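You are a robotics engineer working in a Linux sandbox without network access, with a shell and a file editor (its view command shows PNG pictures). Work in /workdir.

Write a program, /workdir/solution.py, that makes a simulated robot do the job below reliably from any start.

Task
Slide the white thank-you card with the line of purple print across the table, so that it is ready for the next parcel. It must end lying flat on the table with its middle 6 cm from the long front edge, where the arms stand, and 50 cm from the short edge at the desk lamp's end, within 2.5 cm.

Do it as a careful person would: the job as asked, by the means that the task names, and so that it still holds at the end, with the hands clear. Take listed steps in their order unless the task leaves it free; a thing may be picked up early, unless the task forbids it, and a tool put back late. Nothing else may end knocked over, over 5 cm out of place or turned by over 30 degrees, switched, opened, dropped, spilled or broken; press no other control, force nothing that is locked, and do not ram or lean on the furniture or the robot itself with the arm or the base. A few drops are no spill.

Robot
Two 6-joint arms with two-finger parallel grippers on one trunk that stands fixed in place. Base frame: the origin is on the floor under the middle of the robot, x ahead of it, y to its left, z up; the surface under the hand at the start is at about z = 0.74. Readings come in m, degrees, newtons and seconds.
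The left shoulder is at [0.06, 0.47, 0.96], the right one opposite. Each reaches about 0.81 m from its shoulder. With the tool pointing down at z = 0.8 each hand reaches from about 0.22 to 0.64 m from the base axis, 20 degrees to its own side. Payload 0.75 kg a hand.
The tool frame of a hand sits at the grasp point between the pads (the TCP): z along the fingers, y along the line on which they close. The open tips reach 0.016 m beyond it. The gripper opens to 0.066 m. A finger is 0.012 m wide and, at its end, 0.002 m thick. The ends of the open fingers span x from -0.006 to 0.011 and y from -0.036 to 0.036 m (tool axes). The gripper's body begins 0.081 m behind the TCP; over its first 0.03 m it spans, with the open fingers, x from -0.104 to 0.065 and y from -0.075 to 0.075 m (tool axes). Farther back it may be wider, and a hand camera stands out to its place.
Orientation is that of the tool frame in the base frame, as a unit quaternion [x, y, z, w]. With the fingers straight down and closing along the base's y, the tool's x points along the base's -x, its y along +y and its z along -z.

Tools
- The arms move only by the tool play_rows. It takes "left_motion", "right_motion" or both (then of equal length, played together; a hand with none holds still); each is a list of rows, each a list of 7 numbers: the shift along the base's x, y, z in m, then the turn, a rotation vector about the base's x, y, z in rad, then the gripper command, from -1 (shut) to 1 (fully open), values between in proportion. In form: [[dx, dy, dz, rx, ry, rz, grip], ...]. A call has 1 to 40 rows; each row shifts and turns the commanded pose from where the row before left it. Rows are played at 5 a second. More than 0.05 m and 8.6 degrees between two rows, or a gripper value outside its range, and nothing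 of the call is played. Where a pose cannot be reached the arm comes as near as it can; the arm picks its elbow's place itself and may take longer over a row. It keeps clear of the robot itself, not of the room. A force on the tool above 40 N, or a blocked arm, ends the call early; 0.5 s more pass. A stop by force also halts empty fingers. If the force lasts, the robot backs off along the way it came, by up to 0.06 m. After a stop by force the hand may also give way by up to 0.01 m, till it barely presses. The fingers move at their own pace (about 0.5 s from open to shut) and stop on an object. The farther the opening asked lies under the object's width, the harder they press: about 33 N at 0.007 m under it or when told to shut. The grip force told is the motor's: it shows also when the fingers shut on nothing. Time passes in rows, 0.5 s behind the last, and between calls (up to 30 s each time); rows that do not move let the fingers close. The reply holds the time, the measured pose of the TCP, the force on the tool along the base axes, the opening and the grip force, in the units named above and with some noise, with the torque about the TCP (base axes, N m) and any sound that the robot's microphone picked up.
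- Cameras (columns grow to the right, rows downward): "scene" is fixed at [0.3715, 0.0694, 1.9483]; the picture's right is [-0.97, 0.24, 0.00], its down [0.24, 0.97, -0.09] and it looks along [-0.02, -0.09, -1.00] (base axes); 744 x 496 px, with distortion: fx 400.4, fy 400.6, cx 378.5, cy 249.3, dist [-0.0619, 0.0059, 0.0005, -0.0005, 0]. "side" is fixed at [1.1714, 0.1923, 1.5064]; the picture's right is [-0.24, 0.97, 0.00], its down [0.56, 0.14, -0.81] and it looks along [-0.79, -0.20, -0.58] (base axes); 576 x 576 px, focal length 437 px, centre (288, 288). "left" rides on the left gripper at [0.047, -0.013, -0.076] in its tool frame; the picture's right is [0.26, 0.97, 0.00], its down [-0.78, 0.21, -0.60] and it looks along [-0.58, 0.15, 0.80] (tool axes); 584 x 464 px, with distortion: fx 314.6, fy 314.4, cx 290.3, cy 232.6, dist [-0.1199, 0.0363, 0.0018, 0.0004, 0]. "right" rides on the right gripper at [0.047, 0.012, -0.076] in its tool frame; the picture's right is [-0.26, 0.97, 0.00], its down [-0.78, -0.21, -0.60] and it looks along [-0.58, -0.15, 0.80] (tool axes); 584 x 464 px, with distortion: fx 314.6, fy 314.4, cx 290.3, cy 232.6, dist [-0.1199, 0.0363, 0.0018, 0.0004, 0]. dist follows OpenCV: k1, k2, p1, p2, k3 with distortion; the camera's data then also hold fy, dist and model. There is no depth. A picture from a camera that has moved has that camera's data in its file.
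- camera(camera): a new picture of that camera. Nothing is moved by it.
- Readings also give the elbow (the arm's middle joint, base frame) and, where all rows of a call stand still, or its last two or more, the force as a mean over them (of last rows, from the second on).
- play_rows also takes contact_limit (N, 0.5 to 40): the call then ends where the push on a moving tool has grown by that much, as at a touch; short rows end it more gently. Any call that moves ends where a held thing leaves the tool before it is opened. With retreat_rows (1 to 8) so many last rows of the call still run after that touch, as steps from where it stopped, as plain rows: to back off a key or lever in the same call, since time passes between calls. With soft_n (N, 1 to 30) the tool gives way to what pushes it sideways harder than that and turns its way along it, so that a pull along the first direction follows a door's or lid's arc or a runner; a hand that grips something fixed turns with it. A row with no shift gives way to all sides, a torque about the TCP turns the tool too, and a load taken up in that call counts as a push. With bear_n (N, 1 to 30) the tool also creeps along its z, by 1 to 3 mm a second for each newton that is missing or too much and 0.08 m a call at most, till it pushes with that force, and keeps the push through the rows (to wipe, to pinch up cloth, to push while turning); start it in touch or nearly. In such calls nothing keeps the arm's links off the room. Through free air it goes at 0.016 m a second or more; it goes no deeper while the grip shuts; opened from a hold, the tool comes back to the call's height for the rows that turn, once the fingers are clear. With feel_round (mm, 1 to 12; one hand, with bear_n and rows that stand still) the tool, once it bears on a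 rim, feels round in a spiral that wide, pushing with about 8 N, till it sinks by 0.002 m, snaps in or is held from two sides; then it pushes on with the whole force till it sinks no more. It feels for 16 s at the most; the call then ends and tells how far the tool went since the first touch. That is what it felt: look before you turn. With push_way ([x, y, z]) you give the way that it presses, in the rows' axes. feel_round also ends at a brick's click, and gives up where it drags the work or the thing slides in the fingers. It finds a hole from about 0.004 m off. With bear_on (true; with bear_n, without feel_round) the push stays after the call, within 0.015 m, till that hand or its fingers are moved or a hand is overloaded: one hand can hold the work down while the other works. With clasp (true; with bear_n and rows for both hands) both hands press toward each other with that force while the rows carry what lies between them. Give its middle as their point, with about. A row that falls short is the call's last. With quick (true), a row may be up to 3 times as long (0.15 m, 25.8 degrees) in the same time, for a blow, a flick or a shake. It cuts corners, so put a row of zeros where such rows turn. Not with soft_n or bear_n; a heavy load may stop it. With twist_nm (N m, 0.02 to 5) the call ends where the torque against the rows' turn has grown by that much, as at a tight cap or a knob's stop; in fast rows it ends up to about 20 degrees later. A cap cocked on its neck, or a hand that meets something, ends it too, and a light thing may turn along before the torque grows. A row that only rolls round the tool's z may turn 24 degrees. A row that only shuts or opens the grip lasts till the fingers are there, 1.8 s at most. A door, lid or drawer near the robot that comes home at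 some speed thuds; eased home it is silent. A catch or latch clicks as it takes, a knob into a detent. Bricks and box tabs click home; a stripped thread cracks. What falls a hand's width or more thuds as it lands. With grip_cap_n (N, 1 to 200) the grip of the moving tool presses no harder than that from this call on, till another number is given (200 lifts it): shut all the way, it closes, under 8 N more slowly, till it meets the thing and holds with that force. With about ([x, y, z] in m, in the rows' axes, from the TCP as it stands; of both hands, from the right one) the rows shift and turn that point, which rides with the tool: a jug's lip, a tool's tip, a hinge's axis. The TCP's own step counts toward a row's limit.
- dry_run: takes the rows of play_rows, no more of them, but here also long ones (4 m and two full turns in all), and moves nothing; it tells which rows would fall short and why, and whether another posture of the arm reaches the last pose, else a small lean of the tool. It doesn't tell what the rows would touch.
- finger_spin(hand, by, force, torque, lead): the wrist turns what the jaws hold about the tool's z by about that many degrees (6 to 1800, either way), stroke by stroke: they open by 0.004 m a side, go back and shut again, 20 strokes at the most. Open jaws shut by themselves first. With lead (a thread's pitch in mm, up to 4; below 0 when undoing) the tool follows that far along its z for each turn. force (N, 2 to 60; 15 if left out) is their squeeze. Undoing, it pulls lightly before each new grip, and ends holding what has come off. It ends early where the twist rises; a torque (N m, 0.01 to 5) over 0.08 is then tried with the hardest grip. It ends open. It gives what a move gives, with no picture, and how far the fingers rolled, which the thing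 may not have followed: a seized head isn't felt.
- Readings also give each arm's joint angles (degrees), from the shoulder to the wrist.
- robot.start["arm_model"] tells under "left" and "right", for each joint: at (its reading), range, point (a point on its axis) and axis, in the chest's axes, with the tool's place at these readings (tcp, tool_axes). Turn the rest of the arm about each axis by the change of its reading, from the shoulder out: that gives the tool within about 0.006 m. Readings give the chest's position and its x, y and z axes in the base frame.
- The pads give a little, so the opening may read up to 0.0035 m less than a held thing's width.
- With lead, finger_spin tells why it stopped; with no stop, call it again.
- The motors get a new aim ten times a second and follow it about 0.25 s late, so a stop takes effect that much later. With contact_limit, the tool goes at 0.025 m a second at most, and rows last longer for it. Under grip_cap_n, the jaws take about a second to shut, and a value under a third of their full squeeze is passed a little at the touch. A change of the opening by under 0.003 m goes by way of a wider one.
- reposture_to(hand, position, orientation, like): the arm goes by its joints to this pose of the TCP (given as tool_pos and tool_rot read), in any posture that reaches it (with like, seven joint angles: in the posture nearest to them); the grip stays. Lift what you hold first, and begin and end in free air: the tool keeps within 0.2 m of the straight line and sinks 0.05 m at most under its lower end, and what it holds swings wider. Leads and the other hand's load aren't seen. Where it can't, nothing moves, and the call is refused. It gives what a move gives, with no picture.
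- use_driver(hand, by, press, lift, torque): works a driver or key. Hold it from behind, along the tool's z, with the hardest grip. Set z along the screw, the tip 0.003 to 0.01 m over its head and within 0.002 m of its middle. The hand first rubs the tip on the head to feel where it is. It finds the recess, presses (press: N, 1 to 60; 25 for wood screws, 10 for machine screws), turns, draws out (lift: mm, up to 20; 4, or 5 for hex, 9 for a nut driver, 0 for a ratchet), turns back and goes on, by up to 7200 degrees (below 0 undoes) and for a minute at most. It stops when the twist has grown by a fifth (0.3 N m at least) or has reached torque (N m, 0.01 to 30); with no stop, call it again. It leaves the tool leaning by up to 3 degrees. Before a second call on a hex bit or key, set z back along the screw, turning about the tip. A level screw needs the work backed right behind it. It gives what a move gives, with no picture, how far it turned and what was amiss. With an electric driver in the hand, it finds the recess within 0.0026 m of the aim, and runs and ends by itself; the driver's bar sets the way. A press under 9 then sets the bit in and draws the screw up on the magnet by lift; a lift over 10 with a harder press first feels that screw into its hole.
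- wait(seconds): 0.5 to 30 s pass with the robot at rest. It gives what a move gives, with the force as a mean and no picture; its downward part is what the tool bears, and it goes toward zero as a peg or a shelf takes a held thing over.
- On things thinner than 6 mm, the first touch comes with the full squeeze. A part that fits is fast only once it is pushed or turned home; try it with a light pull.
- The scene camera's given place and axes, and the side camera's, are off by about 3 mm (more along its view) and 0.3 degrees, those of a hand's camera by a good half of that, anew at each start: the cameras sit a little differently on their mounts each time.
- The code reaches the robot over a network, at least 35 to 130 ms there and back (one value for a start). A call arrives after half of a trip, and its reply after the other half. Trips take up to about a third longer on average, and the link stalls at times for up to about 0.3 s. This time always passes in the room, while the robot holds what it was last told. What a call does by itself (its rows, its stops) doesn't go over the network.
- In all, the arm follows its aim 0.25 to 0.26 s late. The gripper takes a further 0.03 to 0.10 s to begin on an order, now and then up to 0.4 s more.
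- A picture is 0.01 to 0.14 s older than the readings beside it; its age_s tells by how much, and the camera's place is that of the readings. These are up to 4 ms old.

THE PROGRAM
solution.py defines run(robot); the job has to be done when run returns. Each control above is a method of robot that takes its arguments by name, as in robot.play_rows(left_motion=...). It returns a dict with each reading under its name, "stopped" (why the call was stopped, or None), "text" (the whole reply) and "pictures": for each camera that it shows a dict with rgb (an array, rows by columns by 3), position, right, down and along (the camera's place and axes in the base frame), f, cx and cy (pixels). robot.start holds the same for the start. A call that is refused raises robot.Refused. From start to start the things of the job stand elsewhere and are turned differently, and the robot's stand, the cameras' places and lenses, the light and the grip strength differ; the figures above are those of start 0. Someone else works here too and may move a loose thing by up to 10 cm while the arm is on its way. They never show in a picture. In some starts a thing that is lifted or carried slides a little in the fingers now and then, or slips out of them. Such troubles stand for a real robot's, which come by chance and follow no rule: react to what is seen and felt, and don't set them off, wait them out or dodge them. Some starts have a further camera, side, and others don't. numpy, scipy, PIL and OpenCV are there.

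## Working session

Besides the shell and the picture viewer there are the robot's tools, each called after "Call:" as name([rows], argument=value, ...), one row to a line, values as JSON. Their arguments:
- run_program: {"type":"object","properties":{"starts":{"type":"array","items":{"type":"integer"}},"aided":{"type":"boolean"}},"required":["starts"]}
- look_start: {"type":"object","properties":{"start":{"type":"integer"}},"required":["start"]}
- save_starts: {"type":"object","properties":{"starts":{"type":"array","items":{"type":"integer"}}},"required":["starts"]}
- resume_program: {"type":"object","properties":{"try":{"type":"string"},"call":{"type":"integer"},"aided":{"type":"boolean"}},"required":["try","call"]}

Start 0 reads:
clock: 0.0
left_tool_pos: [0.3627, 0.2086, 0.9899]
left_tool_rot: [0.001, 1.0, 0.004, -0.004]
left_wrist_force: [0.9, 0.0, 0.1]
left_torque: [-0.02, 0.03, 0.01]
left_opening: 0.0661
left_finger_force: 0.0
left_joint angles: [40.8, 9.4, 0.0, 91.4, -0.1, 79.9, 40.7]
left_elbow: [0.1421, 0.4011, 1.249]
right_tool_pos: [0.3878, -0.1543, 0.9301]
right_tool_rot: [-0.002, 1.0, -0.004, -0.004]
right_wrist_force: [0.6, -0.1, 0.6]
right_torque: [0.01, -0.04, -0.01]
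right_opening: 0.066
right_finger_force: 0.1
right_joint angles: [43.9, 22.5, 0.0, 83.9, 0.0, 74.4, 43.7]
right_elbow: [0.1812, -0.3522, 1.2135]
chest position: [-0.0, -0.0, 0.96]
chest axes: [[1.0, 0.0, 0.0], [0.0, 1.0, 0.0], [0.0, 0.0, 1.0]]
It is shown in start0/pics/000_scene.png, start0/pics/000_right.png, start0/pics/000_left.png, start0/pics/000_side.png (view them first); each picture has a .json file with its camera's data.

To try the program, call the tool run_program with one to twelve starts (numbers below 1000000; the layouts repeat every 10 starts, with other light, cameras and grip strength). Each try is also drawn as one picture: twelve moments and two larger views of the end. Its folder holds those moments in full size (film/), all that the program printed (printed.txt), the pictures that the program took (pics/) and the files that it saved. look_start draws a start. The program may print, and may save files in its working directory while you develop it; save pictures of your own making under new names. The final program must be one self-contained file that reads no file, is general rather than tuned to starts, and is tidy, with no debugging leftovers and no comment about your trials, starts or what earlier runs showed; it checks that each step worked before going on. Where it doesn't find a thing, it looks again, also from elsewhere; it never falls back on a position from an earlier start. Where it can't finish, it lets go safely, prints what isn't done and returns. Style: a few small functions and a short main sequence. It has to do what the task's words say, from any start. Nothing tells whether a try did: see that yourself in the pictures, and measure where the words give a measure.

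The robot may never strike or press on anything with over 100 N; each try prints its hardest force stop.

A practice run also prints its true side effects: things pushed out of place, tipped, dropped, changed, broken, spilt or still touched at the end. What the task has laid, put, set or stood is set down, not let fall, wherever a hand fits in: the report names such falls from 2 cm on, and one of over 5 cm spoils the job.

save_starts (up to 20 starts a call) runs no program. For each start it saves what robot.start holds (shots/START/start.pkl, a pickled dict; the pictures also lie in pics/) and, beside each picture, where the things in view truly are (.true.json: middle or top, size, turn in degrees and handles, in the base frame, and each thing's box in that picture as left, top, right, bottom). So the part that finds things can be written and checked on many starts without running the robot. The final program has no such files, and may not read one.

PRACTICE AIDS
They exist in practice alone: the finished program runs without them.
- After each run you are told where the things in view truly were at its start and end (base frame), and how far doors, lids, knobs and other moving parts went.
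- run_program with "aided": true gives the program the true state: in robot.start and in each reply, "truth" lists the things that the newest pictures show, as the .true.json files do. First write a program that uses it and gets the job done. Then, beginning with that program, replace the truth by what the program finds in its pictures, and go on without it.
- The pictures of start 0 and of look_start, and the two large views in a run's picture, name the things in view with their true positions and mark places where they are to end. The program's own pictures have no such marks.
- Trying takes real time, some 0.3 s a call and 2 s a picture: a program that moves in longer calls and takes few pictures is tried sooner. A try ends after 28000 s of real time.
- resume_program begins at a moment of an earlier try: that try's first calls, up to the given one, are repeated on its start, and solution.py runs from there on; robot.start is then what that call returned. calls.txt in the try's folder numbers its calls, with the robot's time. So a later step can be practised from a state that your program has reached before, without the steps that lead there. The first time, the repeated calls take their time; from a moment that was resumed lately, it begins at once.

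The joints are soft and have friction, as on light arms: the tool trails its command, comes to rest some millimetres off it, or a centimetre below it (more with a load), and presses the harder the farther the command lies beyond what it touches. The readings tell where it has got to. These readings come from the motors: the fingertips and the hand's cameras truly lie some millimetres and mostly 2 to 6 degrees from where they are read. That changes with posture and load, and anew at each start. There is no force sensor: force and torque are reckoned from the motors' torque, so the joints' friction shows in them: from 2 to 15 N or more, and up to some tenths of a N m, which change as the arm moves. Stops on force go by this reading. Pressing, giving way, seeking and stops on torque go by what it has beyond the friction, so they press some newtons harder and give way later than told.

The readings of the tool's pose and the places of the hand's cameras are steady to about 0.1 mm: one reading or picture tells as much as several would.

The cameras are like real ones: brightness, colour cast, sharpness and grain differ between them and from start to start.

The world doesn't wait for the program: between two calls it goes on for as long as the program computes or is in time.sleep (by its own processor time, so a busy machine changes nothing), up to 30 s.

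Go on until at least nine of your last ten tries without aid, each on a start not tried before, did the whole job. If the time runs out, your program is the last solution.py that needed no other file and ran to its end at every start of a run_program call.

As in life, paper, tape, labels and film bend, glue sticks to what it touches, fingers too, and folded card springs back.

```bash
cd /workdir && ls -laR . | head -60 && cat start0/pics/*.json | head -120
```

```text
.:
total 16
drwxr-xr-x  4 agent agent 4096 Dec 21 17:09 .
drwxr-xr-x 22 root  root  4096 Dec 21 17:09 ..
drwxr-xr-x  2 agent agent 4096 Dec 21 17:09 pics
drwxr-xr-x  3 agent agent 4096 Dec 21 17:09 start0

./pics:
total 8
drwxr-xr-x 2 agent agent 4096 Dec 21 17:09 .
drwxr-xr-x 4 agent agent 4096 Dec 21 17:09 ..

./start0:
total 12
drwxr-xr-x 3 agent agent 4096 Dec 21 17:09 .
drwxr-xr-x 4 agent agent 4096 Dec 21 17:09 ..
drwxr-xr-x 2 agent agent 4096 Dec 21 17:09 pics

./start0/pics:
total 1628
drwxr-xr-x 2 agent agent   4096 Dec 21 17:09 .
drwxr-xr-x 3 agent agent   4096 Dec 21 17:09 ..
-rw-r--r-- 1 agent agent    275 Jan  1  1970 000_left.json
-rw-r--r-- 1 agent agent 318438 Jan  1  1970 000_left.png
-rw-r--r-- 1 agent agent    278 Jan  1  1970 000_right.json
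-rw-r--r-- 1 agent agent 307125 Jan  1  1970 000_right.png
-rw-r--r-- 1 agent agent    277 Jan  1  1970 000_scene.json
-rw-r--r-- 1 agent agent 541946 Jan  1  1970 000_scene.png
-rw-r--r-- 1 agent agent    198 Jan  1  1970 000_side.json
-rw-r--r-- 1 agent agent 468169 Jan  1  1970 000_side.png
{"position": [0.316, 0.1958, 1.0662], "right": [-0.2552, 0.9668, 0.0118], "down": [0.7807, 0.1988, 0.5925], "along": [0.5705, 0.1605, -0.8055], "f": 314.6, "cx": 290.3, "cy": 232.6, "fy": 314.4, "dist": [-0.1199, 0.0363, 0.0018, 0.0004, 0], "model": "radial", "age_s": 0.053}{"position": [0.3411, -0.141, 1.0061], "right": [0.2521, 0.9677, -0.0096], "down": [0.7818, -0.1978, 0.5913], "along": [0.5703, -0.1566, -0.8064], "f": 314.6, "cx": 290.3, "cy": 232.6, "fy": 314.4, "dist": [-0.1199, 0.0363, 0.0018, 0.0004, 0], "model": "radial", "age_s": 0.049}{"position": [0.3715, 0.0694, 1.9483], "right": [-0.9698, 0.2439, 0.0], "down": [0.2428, 0.9657, -0.0924], "along": [-0.0225, -0.0896, -0.9957], "f": 400.4, "cx": 378.5, "cy": 249.3, "fy": 400.6, "dist": [-0.0619, 0.0059, 0.0005, -0.0005, 0], "model": "radial", "age_s": 0.084}{"position": [1.1714, 0.1923, 1.5064], "right": [-0.2413, 0.9705, 0.0], "down": [0.5649, 0.1405, -0.8131], "along": [-0.7891, -0.1962, -0.5821], "f": 436.9, "cx": 288.0, "cy": 288.0, "age_s": 0.064}
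```

View /workdir/start0/pics/000_scene.png

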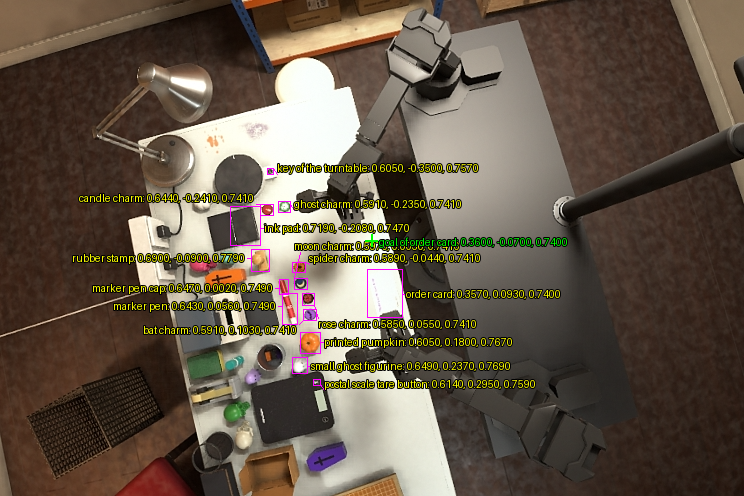

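View /workdir/start0/pics/000_side.png

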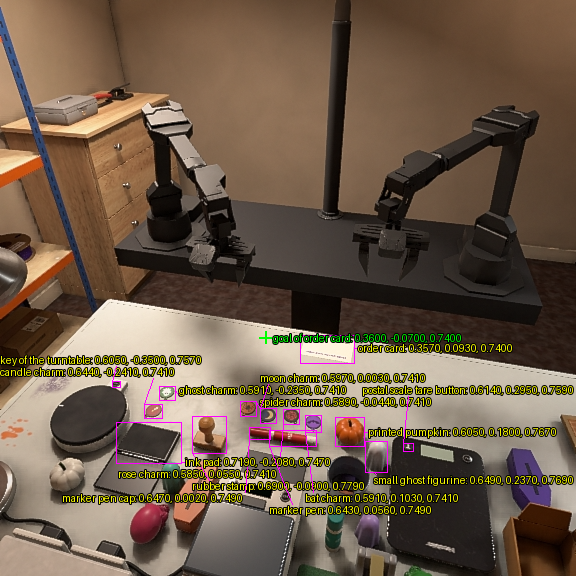

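View /workdir/start0/pics/000_left.png

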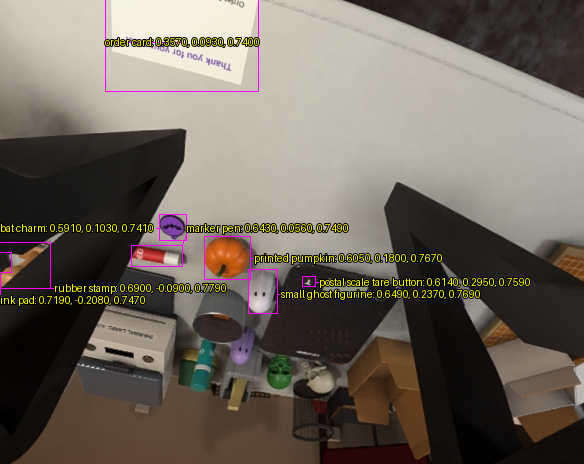

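View /workdir/start0/pics/000_right.png

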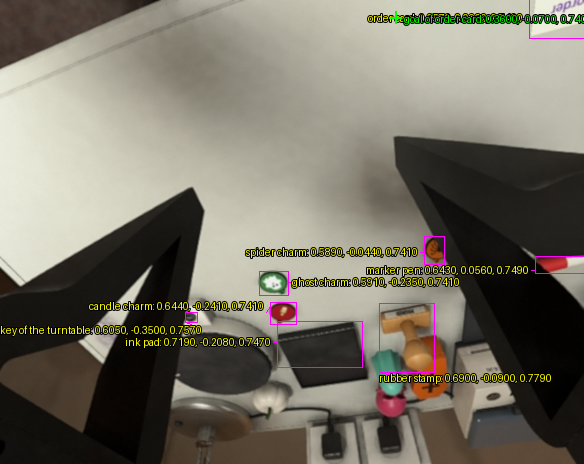

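Call:
save_starts(starts=[0,1,2,3,4,5,6,7,8,9,10,11,12,13,14,15,16,17,18,19])

```text
shots/0: start.pkl, pics/000_scene.true.json, pics/000_right.true.json, pics/000_left.true.json, pics/000_side.true.json
shots/1: start.pkl, pics/000_scene.true.json, pics/000_right.true.json, pics/000_left.true.json, pics/000_side.true.json
shots/2: start.pkl, pics/000_scene.true.json, pics/000_right.true.json, pics/000_left.true.json, pics/000_side.true.json
shots/3: start.pkl, pics/000_scene.true.json, pics/000_right.true.json, pics/000_left.true.json, pics/000_side.true.json
shots/4: start.pkl, pics/000_scene.true.json, pics/000_right.true.json, pics/000_left.true.json, pics/000_side.true.json
shots/5: start.pkl, pics/000_scene.true.json, pics/000_right.true.json, pics/000_left.true.json, pics/000_side.true.json
shots/6: start.pkl, pics/000_scene.true.json, pics/000_right.true.json, pics/000_left.true.json, pics/000_side.true.json
shots/7: start.pkl, pics/000_scene.true.json, pics/000_right.true.json, pics/000_left.true.json, pics/000_side.true.json
shots/8: start.pkl, pics/000_scene.true.json, pics/000_right.true.json, pics/000_left.true.json, pics/000_side.true.json
shots/9: start.pkl, pics/000_scene.true.json, pics/000_right.true.json, pics/000_left.true.json, pics/000_side.true.json
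shots/10: start.pkl, pics/000_scene.true.json, pics/000_right.true.json, pics/000_left.true.json, pics/000_side.true.json
shots/11: start.pkl, pics/000_scene.true.json, pics/000_right.true.json, pics/000_left.true.json, pics/000_side.true.json
shots/12: start.pkl, pics/000_scene.true.json, pics/000_right.true.json, pics/000_left.true.json, pics/000_side.true.json
shots/13: start.pkl, pics/000_scene.true.json, pics/000_right.true.json, pics/000_left.true.json, pics/000_side.true.json
shots/14: start.pkl, pics/000_scene.true.json, pics/000_right.true.json, pics/000_left.true.json, pics/000_side.true.json
shots/15: start.pkl, pics/000_scene.true.json, pics/000_right.true.json, pics/000_left.true.json, pics/000_side.true.json
shots/16: start.pkl, pics/000_scene.true.json, pics/000_right.true.json, pics/000_left.true.json, pics/000_side.true.json
shots/17: start.pkl, pics/000_scene.true.json, pics/000_right.true.json, pics/000_left.true.json, pics/000_side.true.json
shots/18: start.pkl, pics/000_scene.true.json, pics/000_right.true.json, pics/000_left.true.json, pics/000_side.true.json
shots/19: start.pkl, pics/000_scene.true.json, pics/000_right.true.json, pics/000_left.true.json, pics/000_side.true.json
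```

```bash
cd /workdir && ls shots/0 shots/0/pics; cat shots/0/pics/000_scene.true.json | head -c 2500; echo; python3 -c "
import pickle,json
s=pickle.load(open('shots/0/start.pkl','rb'))
for k,v in s.items():
    if k=='pictures':
        for c,p in v.items(): print(c,{a:(b.shape if a=='rgb' else b) for a,b in p.items()})
    else: print(k,':',v)
for i in range(20):
    s=pickle.load(open(f'shots/{i}/start.pkl','rb'))
    t=json.load(open(f'shots/{i}/pics/000_scene.true.json'))
    print(i,list(s['pictures']),s['left_tool_pos'],s['right_tool_pos'],s['pictures']['scene']['position'],s['pictures']['scene']['rgb'].shape, s['pictures']['scene']['f'])
"; python3 -c "import cv2,scipy,numpy;print(cv2.__version__,scipy.__version__,numpy.__version__)"; nproc
```

```text
shots/0:
pics
start.pkl

shots/0/pics:
000_left.json
000_left.png
000_left.true.json
000_right.json
000_right.png
000_right.true.json
000_scene.json
000_scene.png
000_scene.true.json
000_side.json
000_side.png
000_side.true.json
{"time_s": 0.0, "things": [{"name": "order card", "centre": [0.357, 0.093, 0.74], "size": [0.127, 0.076, 0.0], "yaw": -90.0, "tilt": 0, "foot_top_z": [0.74, 0.74], "box": [367, 269, 402, 317]}, {"name": "front strip", "top": [0.435, 0.0, 0.74], "size": [1.1, 0.23], "yaw": -90.0}, {"name": "ghost charm", "centre": [0.591, -0.235, 0.741], "size": [0.034, 0.04, 0.003], "yaw": -72.0, "tilt": 0, "foot_top_z": [0.74, 0.743], "box": [278, 201, 290, 212]}, {"name": "spider charm", "centre": [0.589, -0.044, 0.741], "size": [0.034, 0.04, 0.003], "yaw": -102.0, "tilt": 0, "foot_top_z": [0.74, 0.743], "box": [292, 262, 305, 272]}, {"name": "moon charm", "centre": [0.597, 0.003, 0.741], "size": [0.034, 0.04, 0.003], "yaw": -110.0, "tilt": 0, "foot_top_z": [0.74, 0.743], "box": [294, 278, 307, 289]},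 {"name": "candle charm", "centre": [0.644, -0.241, 0.741], "size": [0.034, 0.04, 0.003], "yaw": -120.0, "tilt": 0, "foot_top_z": [0.74, 0.743], "box": [260, 204, 273, 215]}, {"name": "printed pumpkin", "centre": [0.605, 0.18, 0.767], "size": [0.058, 0.058, 0.053], "yaw": -90.0, "tilt": 0, "foot_top_z": [0.74, 0.793], "box": [300, 332, 320, 353]}, {"name": "key of the turntable", "centre": [0.605, -0.35, 0.757], "handles": [[0.605, -0.35, 0.759]], "moves": "slides", "axis": [0.0, 0.0, -1.0], "now": -0.0, "shut_open": [0.0, 0.002], "box": [267, 168, 273, 174]}, {"name": "rose charm", "centre": [0.585, 0.055, 0.741], "size": [0.034, 0.04, 0.003], "yaw": -50.0, "tilt": 0, "foot_top_z": [0.74, 0.743], "box": [302, 293, 314, 305]}, {"name": "rubber stamp", "centre": [0.69, -0.09, 0.779], "size": [0.062, 0.032, 0.078], "yaw": -90.0, "tilt": 0, "foot_top_z": [0.74, 0.818], "handles": [[0.69, -0.09, 0.801]], "box": [251, 249, 269, 271]}, {"name": "bat charm", "centre": [0.591, 0.103, 0.741], "size": [0.034, 0.04, 0.003], "yaw": -80.0, "tilt": 0, "foot_top_z": [0.74, 0.743], "box": [303, 309, 316, 320]}, {"name": "marker pen cap", "centre": [0.647, 0.002, 0.749], "size": [0.018, 0.018, 0.04], "yaw": 4.0, "tilt": 90, "foot_top_z": [0.739, 0.759], "box": [279, 279, 288, 294]}, {"name": "postal scale tare button", "centre": [0.614, 0.295, 0.759], "handles": [[0.614, 0.295, 0.761]], "moves": "slides", "axis": [0.0, 0.0, -1.0], "now": -0.0, "shut_open": [0.0, 0.002], "box": [313, 379, 320, 385]}, {"name": "small ghost figurine", "centre": [0.649, 0.237, 0.769], "size": [0.042, 0.041, 0.058], "yaw": -78.0, "tilt": 0, "foot_top_z": [0.74, 0.798], "box": [292, 357, 307, 373]}, {"name": "ink 
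stopped : None
text : clock: 0.0
left_tool_pos: [0.3627, 0.2086, 0.9899]
left_tool_rot: [0.001, 1.0, 0.004, -0.004]
left_wrist_force: [0.9, 0.0, 0.1]
left_torque: [-0.02, 0.03, 0.01]
left_opening: 0.0661
left_finger_force: 0.0
left_joint angles: [40.8, 9.4, 0.0, 91.4, -0.1, 79.9, 40.7]
left_elbow: [0.1421, 0.4011, 1.249]
right_tool_pos: [0.3878, -0.1543, 0.9301]
right_tool_rot: [-0.002, 1.0, -0.004, -0.004]
right_wrist_force: [0.6, -0.1, 0.6]
right_torque: [0.01, -0.04, -0.01]
right_opening: 0.066
right_finger_force: 0.1
right_joint angles: [43.9, 22.5, 0.0, 83.9, 0.0, 74.4, 43.7]
right_elbow: [0.1812, -0.3522, 1.2135]
chest position: [-0.0, -0.0, 0.96]
chest axes: [[1.0, 0.0, 0.0], [0.0, 1.0, 0.0], [0.0, 0.0, 1.0]]
clock : 0.0
left_tool_pos : [0.3627, 0.2086, 0.9899]
left_tool_rot : [0.001, 1.0, 0.004, -0.004]
left_wrist_force : [0.9, 0.0, 0.1]
left_torque : [-0.02, 0.03, 0.01]
left_opening : 0.0661
left_finger_force : 0.0
left_joint angles : [40.8, 9.4, 0.0, 91.4, -0.1, 79.9, 40.7]
left_elbow : [0.1421, 0.4011, 1.249]
right_tool_pos : [0.3878, -0.1543, 0.9301]
right_tool_rot : [-0.002, 1.0, -0.004, -0.004]
right_wrist_force : [0.6, -0.1, 0.6]
right_torque : [0.01, -0.04, -0.01]
right_opening : 0.066
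right_finger_force : 0.1
right_joint angles : [43.9, 22.5, 0.0, 83.9, 0.0, 74.4, 43.7]
right_elbow : [0.1812, -0.3522, 1.2135]
chest position : [-0.0, -0.0, 0.96]
chest axes : [[1.0, 0.0, 0.0], [0.0, 1.0, 0.0], [0.0, 0.0, 1.0]]
scene {'position': array([0.3715, 0.0694, 1.9483]), 'right': array([-0.9698,  0.2439,  0.    ]), 'down': array([ 0.2428,  0.9657, -0.0924]), 'along': array([-0.0225, -0.0896, -0.9957]), 'f': 400.4, 'cx': 378.5, 'cy': 249.3, 'fy': 400.6, 'dist': array([-0.0619,  0.0059,  0.0005, -0.0005,  0.    ]), 'model': 'radial', 'age_s': 0.084, 'rgb': (496, 744, 3)}
right {'position': array([ 0.3411, -0.141 ,  1.0061]), 'right': array([ 0.2521,  0.9677, -0.0096]), 'down': array([ 0.7818, -0.1978,  0.5913]), 'along': array([ 0.5703, -0.1566, -0.8064]), 'f': 314.6, 'cx': 290.3, 'cy': 232.6, 'fy': 314.4, 'dist': array([-0.1199,  0.0363,  0.0018,  0.0004,  0.    ]), 'model': 'radial', 'age_s': 0.049, 'rgb': (464, 584, 3)}
left {'position': array([0.316 , 0.1958, 1.0662]), 'right': array([-0.2552,  0.9668,  0.0118]), 'down': array([0.7807, 0.1988, 0.5925]), 'along': array([ 0.5705,  0.1605, -0.8055]), 'f': 314.6, 'cx': 290.3, 'cy': 232.6, 'fy': 314.4, 'dist': array([-0.1199,  0.0363,  0.0018,  0.0004,  0.    ]), 'model': 'radial', 'age_s': 0.053, 'rgb': (464, 584, 3)}
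side {'position': array([1.1714, 0.1923, 1.5064]), 'right': array([-0.2413,  0.9705,  0.    ]), 'down': array([ 0.5649,  0.1405, -0.8131]), 'along': array([-0.7891, -0.1962, -0.5821]), 'f': 436.9, 'cx': 288.0, 'cy': 288.0, 'age_s': 0.064, 'rgb': (576, 576, 3)}
arm_model : {'left': {'at': [40.84, 9.45, 0.0, 91.4, -0.05, 79.88, 40.74], 'range': [[-175.0, 175.0], [-104.0, 70.0], [0.0, 0.0], [2.0, 178.0], [-175.0, 175.0], [-105.0, 126.0], [-175.0, 175.0]], 'point': [[0.06, 0.47, -0.048], [0.06, 0.47, 0.0], [0.06, 0.47, 0.0], [0.1417, 0.3994, 0.2862], [0.2903, 0.2709, 0.2485], [0.3646, 0.2067, 0.2297], [0.3637, 0.2077, 0.1249]], 'axis': [[0.0, 0.0, -1.0], [0.6539, 0.7566, 0.0], [0.0, 0.0, 0.0], [0.6539, 0.7566, 0.0], [-0.743, 0.6422, 0.1883], [0.654, 0.7565, 0.0009], [0.0091, -0.0091, 0.9999]], 'slides': [False, False, False, False, False, False, False], 'tcp': [0.3629, 0.2085, 0.0299], 'tool_axes': [[-1.0, 0.001, 0.0083], [0.0011, 1.0, 0.0091], [-0.0083, 0.0091, -0.9999]]}, 'right': {'at': [43.91, 22.48, 0.0, 83.9, 0.05, 74.38, 43.67], 'range': [[-175.0, 175.0], [-104.0, 70.0], [0.0, 0.0], [2.0, 178.0], [-175.0, 175.0], [-105.0, 126.0], [-175.0, 175.0]], 'point': [[0.06, -0.47, -0.0481], [0.06, -0.47, 0.0], [0.06, -0.47, 0.0], [0.1823, -0.3523, 0.2544], [0.3205, -0.2192, 0.198], [0.3896, -0.1527, 0.1698], [0.3886, -0.1536, 0.0651]], 'axis': [[0.0, 0.0, 1.0], [-0.6935, 0.7204, 0.0], [0.0, 0.0, 0.0], [-0.6935, 0.7204, 0.0], [0.6912, 0.6654, -0.2821], [-0.6934, 0.7206, 0.0008], [-0.0102, -0.0086, -0.9999]], 'slides': [False, False, False, False, False, False, False], 'tcp': [0.3877, -0.1544, -0.0299], 'tool_axes': [[-1.0, -0.0032, 0.0094], [-0.0033, 1.0, -0.0086], [-0.0094, -0.0086, -0.9999]]}}
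0 ['scene', 'right', 'left', 'side'] [0.3627, 0.2086, 0.9899] [0.3878, -0.1543, 0.9301] [0.3715 0.0694 1.9483] (496, 744, 3) 400.4
1 ['scene', 'right', 'left', 'side'] [0.3428, 0.0901, 1.0217] [0.3956, -0.2359, 0.9462] [ 0.6741 -0.2447  1.8745] (496, 744, 3) 555.6
2 ['scene', 'right', 'left', 'side'] [0.3432, 0.0885, 0.9843] [0.3969, -0.2403, 0.9457] [ 0.5328 -0.1154  1.9377] (496, 744, 3) 586.0
3 ['scene', 'right', 'left', 'side'] [0.4181, 0.1789, 0.9151] [0.3729, -0.189, 0.9488] [0.3679 0.0953 1.9466] (496, 744, 3) 571.2
4 ['scene', 'right', 'left', 'side'] [0.4168, 0.1677, 0.9157] [0.3936, -0.1405, 0.9577] [0.3779 0.065  1.9479] (496, 744, 3) 427.8
5 ['scene', 'right', 'left', 'side'] [0.4534, 0.2099, 0.9161] [0.3939, -0.1385, 0.9707] [0.3161 0.1438 1.941 ] (496, 744, 3) 416.8
6 ['scene', 'right', 'left', 'side'] [0.3969, 0.1323, 0.9585] [0.3811, -0.171, 0.9226] [ 0.264  -0.1711  1.9256] (496, 744, 3) 634.5
7 ['scene', 'right', 'left', 'side'] [0.3461, 0.0721, 0.9619] [0.4551, -0.2708, 0.9647] [ 0.694  -0.2366  1.9005] (496, 744, 3) 491.1
8 ['scene', 'right', 'left', 'side'] [0.3946, 0.1371, 0.9236] [0.37, -0.1946, 0.9734] [ 0.7209 -0.0892  1.9009] (496, 744, 3) 590.3
9 ['scene', 'right', 'left', 'side'] [0.3607, 0.2122, 1.0072] [0.2854, -0.0469, 0.9191] [0.6604 0.2878 1.8851] (496, 744, 3) 587.2
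10 ['scene', 'right', 'left', 'side'] [0.3837, 0.1665, 0.9391] [0.3954, -0.135, 0.9761] [0.2617 0.1842 1.9332] (496, 744, 3) 416.3
11 ['scene', 'right', 'left', 'side'] [0.3956, 0.1341, 0.9147] [0.4281, -0.3068, 0.9817] [0.2529 0.0228 1.9438] (496, 744, 3) 634.5
12 ['scene', 'right', 'left', 'side'] [0.3437, 0.087, 1.0207] [0.4135, -0.3192, 0.9764] [ 0.1266 -0.0078  1.9186] (496, 744, 3) 623.7
13 ['scene', 'right', 'left', 'side'] [0.3881, 0.1551, 0.9425] [0.4736, -0.249, 0.9191] [ 0.1318 -0.3207  2.2415] (496, 744, 3) 634.5
14 ['scene', 'right', 'left', 'side'] [0.3846, 0.1639, 0.9336] [0.4208, -0.2086, 0.9596] [-0.0209 -0.2113  1.8687] (496, 744, 3) 614.7
15 ['scene', 'right', 'left', 'side'] [0.3915, 0.1437, 0.9482] [0.3292, -0.1305, 1.0221] [ 0.6674 -0.1061  1.8903] (496, 744, 3) 626.4
16 ['scene', 'right', 'left', 'side'] [0.3699, 0.1954, 0.9502] [0.3836, -0.167, 0.9728] [0.0064 0.0479 1.9003] (496, 744, 3) 634.5
17 ['scene', 'right', 'left', 'side'] [0.3991, 0.1229, 0.9567] [0.5099, -0.302, 0.9177] [ 0.3618 -0.2425  1.9308] (496, 744, 3) 634.5
18 ['scene', 'right', 'left', 'side'] [0.3715, 0.1926, 1.0187] [0.3678, -0.1991, 1.02] [-0.0251 -0.139   2.2121] (496, 744, 3) 634.5
19 ['scene', 'right', 'left', 'side'] [0.4857, 0.3281, 0.936] [0.3974, -0.1277, 0.9276] [ 0.1464 -0.0397  1.9199] (496, 744, 3) 603.3
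4.12.0 1.16.1 2.3.5
2
```

```bash
cd /workdir && python3 -c "
import pickle,json,numpy as np,cv2
for i in range(20):
    al={}
    for c in ['scene','side','left','right']:
        t=json.load(open(f'shots/{i}/pics/000_{c}.true.json'))
        for x in t['things']: al[x['name']]=x
        if i==0 and c=='scene': print([k for k in t], [x['name'] for x in t['things']])
    print(i,{k:{a:b for a,b in v.items() if a in('centre','top','size','yaw')} for k,v in al.items() if 'card' in k or 'strip' in k or 'goal' in k})
for c in ['scene','side']:
  for g in range(0,20,6):
    ims=[]
    for i in range(g,min(g+6,20)):
        s=pickle.load(open(f'shots/{i}/start.pkl','rb'))
        im=s['pictures'][c]['rgb'][...,::-1].copy()
        cv2.putText(im,str(i),(10,30),0,1,(0,255,0),2)
        ims.append(im)
    while len(ims)<6: ims.append(ims[0]*0)
    if c=='scene': m=np.vstack([np.hstack(ims[k:k+2]) for k in (0,2,4)])
    else: m=np.vstack([np.hstack(ims[k:k+3]) for k in (0,3)])
    cv2.imwrite(f'pics/m_{c}_{g}.png',m)
"
```

```text
['time_s', 'things'] ['order card', 'front strip', 'ghost charm', 'spider charm', 'moon charm', 'candle charm', 'printed pumpkin', 'key of the turntable', 'rose charm', 'rubber stamp', 'bat charm', 'marker pen cap', 'postal scale tare button', 'small ghost figurine', 'ink pad', 'marker pen']
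0 {'order card': {'centre': [0.357, 0.093, 0.74], 'size': [0.127, 0.076, 0.0], 'yaw': -90.0}, 'front strip': {'top': [0.435, 0.0, 0.74], 'size': [1.1, 0.23], 'yaw': -90.0}}
1 {'order card': {'centre': [0.519, -0.039, 0.74], 'size': [0.127, 0.076, 0.0], 'yaw': -90.0}, 'front strip': {'top': [0.435, -0.05, 0.74], 'size': [1.1, 0.23], 'yaw': -90.0}}
2 {'order card': {'centre': [0.494, -0.057, 0.74], 'size': [0.127, 0.076, 0.0], 'yaw': -90.0}, 'front strip': {'top': [0.485, -0.05, 0.74], 'size': [1.1, 0.23], 'yaw': -90.0}}
3 {'order card': {'centre': [0.515, 0.063, 0.74], 'size': [0.127, 0.076, 0.0], 'yaw': -90.0}, 'front strip': {'top': [0.485, 0.0, 0.74], 'size': [1.1, 0.23], 'yaw': -90.0}}
4 {'order card': {'centre': [0.511, 0.063, 0.74], 'size': [0.127, 0.076, 0.0], 'yaw': -90.0}, 'front strip': {'top': [0.435, 0.0, 0.74], 'size': [1.1, 0.23], 'yaw': -90.0}}
5 {'order card': {'centre': [0.394, 0.104, 0.74], 'size': [0.127, 0.076, 0.0], 'yaw': -90.0}, 'front strip': {'top': [0.435, 0.0, 0.74], 'size': [1.1, 0.23], 'yaw': -90.0}}
6 {'order card': {'centre': [0.457, 0.032, 0.74], 'size': [0.127, 0.076, 0.0], 'yaw': -90.0}, 'front strip': {'top': [0.435, 0.05, 0.74], 'size': [1.1, 0.23], 'yaw': -90.0}}
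7 {'order card': {'centre': [0.564, -0.047, 0.74], 'size': [0.127, 0.076, 0.0], 'yaw': -90.0}, 'front strip': {'top': [0.535, -0.05, 0.74], 'size': [1.1, 0.23], 'yaw': -90.0}}
8 {'order card': {'centre': [0.571, 0.013, 0.74], 'size': [0.127, 0.076, 0.0], 'yaw': -90.0}, 'front strip': {'top': [0.535, 0.05, 0.74], 'size': [1.1, 0.23], 'yaw': -90.0}}
9 {'order card': {'centre': [0.536, 0.17, 0.74], 'size': [0.127, 0.076, 0.0], 'yaw': -90.0}, 'front strip': {'top': [0.485, 0.05, 0.74], 'size': [1.1, 0.23], 'yaw': -90.0}}
10 {'order card': {'centre': [0.357, 0.093, 0.74], 'size': [0.127, 0.076, 0.0], 'yaw': -90.0}, 'front strip': {'top': [0.435, 0.0, 0.74], 'size': [1.1, 0.23], 'yaw': -90.0}}
11 {'order card': {'centre': [0.519, -0.039, 0.74], 'size': [0.127, 0.076, 0.0], 'yaw': -90.0}, 'front strip': {'top': [0.435, -0.05, 0.74], 'size': [1.1, 0.23], 'yaw': -90.0}}
12 {'order card': {'centre': [0.494, -0.057, 0.74], 'size': [0.127, 0.076, 0.0], 'yaw': -90.0}, 'front strip': {'top': [0.485, -0.05, 0.74], 'size': [1.1, 0.23], 'yaw': -90.0}}
13 {'order card': {'centre': [0.515, 0.063, 0.74], 'size': [0.127, 0.076, 0.0], 'yaw': -90.0}, 'front strip': {'top': [0.485, 0.0, 0.74], 'size': [1.1, 0.23], 'yaw': -90.0}}
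14 {'order card': {'centre': [0.511, 0.063, 0.74], 'size': [0.127, 0.076, 0.0], 'yaw': -90.0}, 'front strip': {'top': [0.435, 0.0, 0.74], 'size': [1.1, 0.23], 'yaw': -90.0}}
15 {'order card': {'centre': [0.394, 0.104, 0.74], 'size': [0.127, 0.076, 0.0], 'yaw': -90.0}, 'front strip': {'top': [0.435, 0.0, 0.74], 'size': [1.1, 0.23], 'yaw': -90.0}}
16 {'order card': {'centre': [0.457, 0.032, 0.74], 'size': [0.127, 0.076, 0.0], 'yaw': -90.0}, 'front strip': {'top': [0.435, 0.05, 0.74], 'size': [1.1, 0.23], 'yaw': -90.0}}
17 {'order card': {'centre': [0.564, -0.047, 0.74], 'size': [0.127, 0.076, 0.0], 'yaw': -90.0}, 'front strip': {'top': [0.535, -0.05, 0.74], 'size': [1.1, 0.23], 'yaw': -90.0}}
18 {'order card': {'centre': [0.571, 0.013, 0.74], 'size': [0.127, 0.076, 0.0], 'yaw': -90.0}, 'front strip': {'top': [0.535, 0.05, 0.74], 'size': [1.1, 0.23], 'yaw': -90.0}}
19 {'order card': {'centre': [0.536, 0.17, 0.74], 'size': [0.127, 0.076, 0.0], 'yaw': -90.0}, 'front strip': {'top': [0.485, 0.05, 0.74], 'size': [1.1, 0.23], 'yaw': -90.0}}
```

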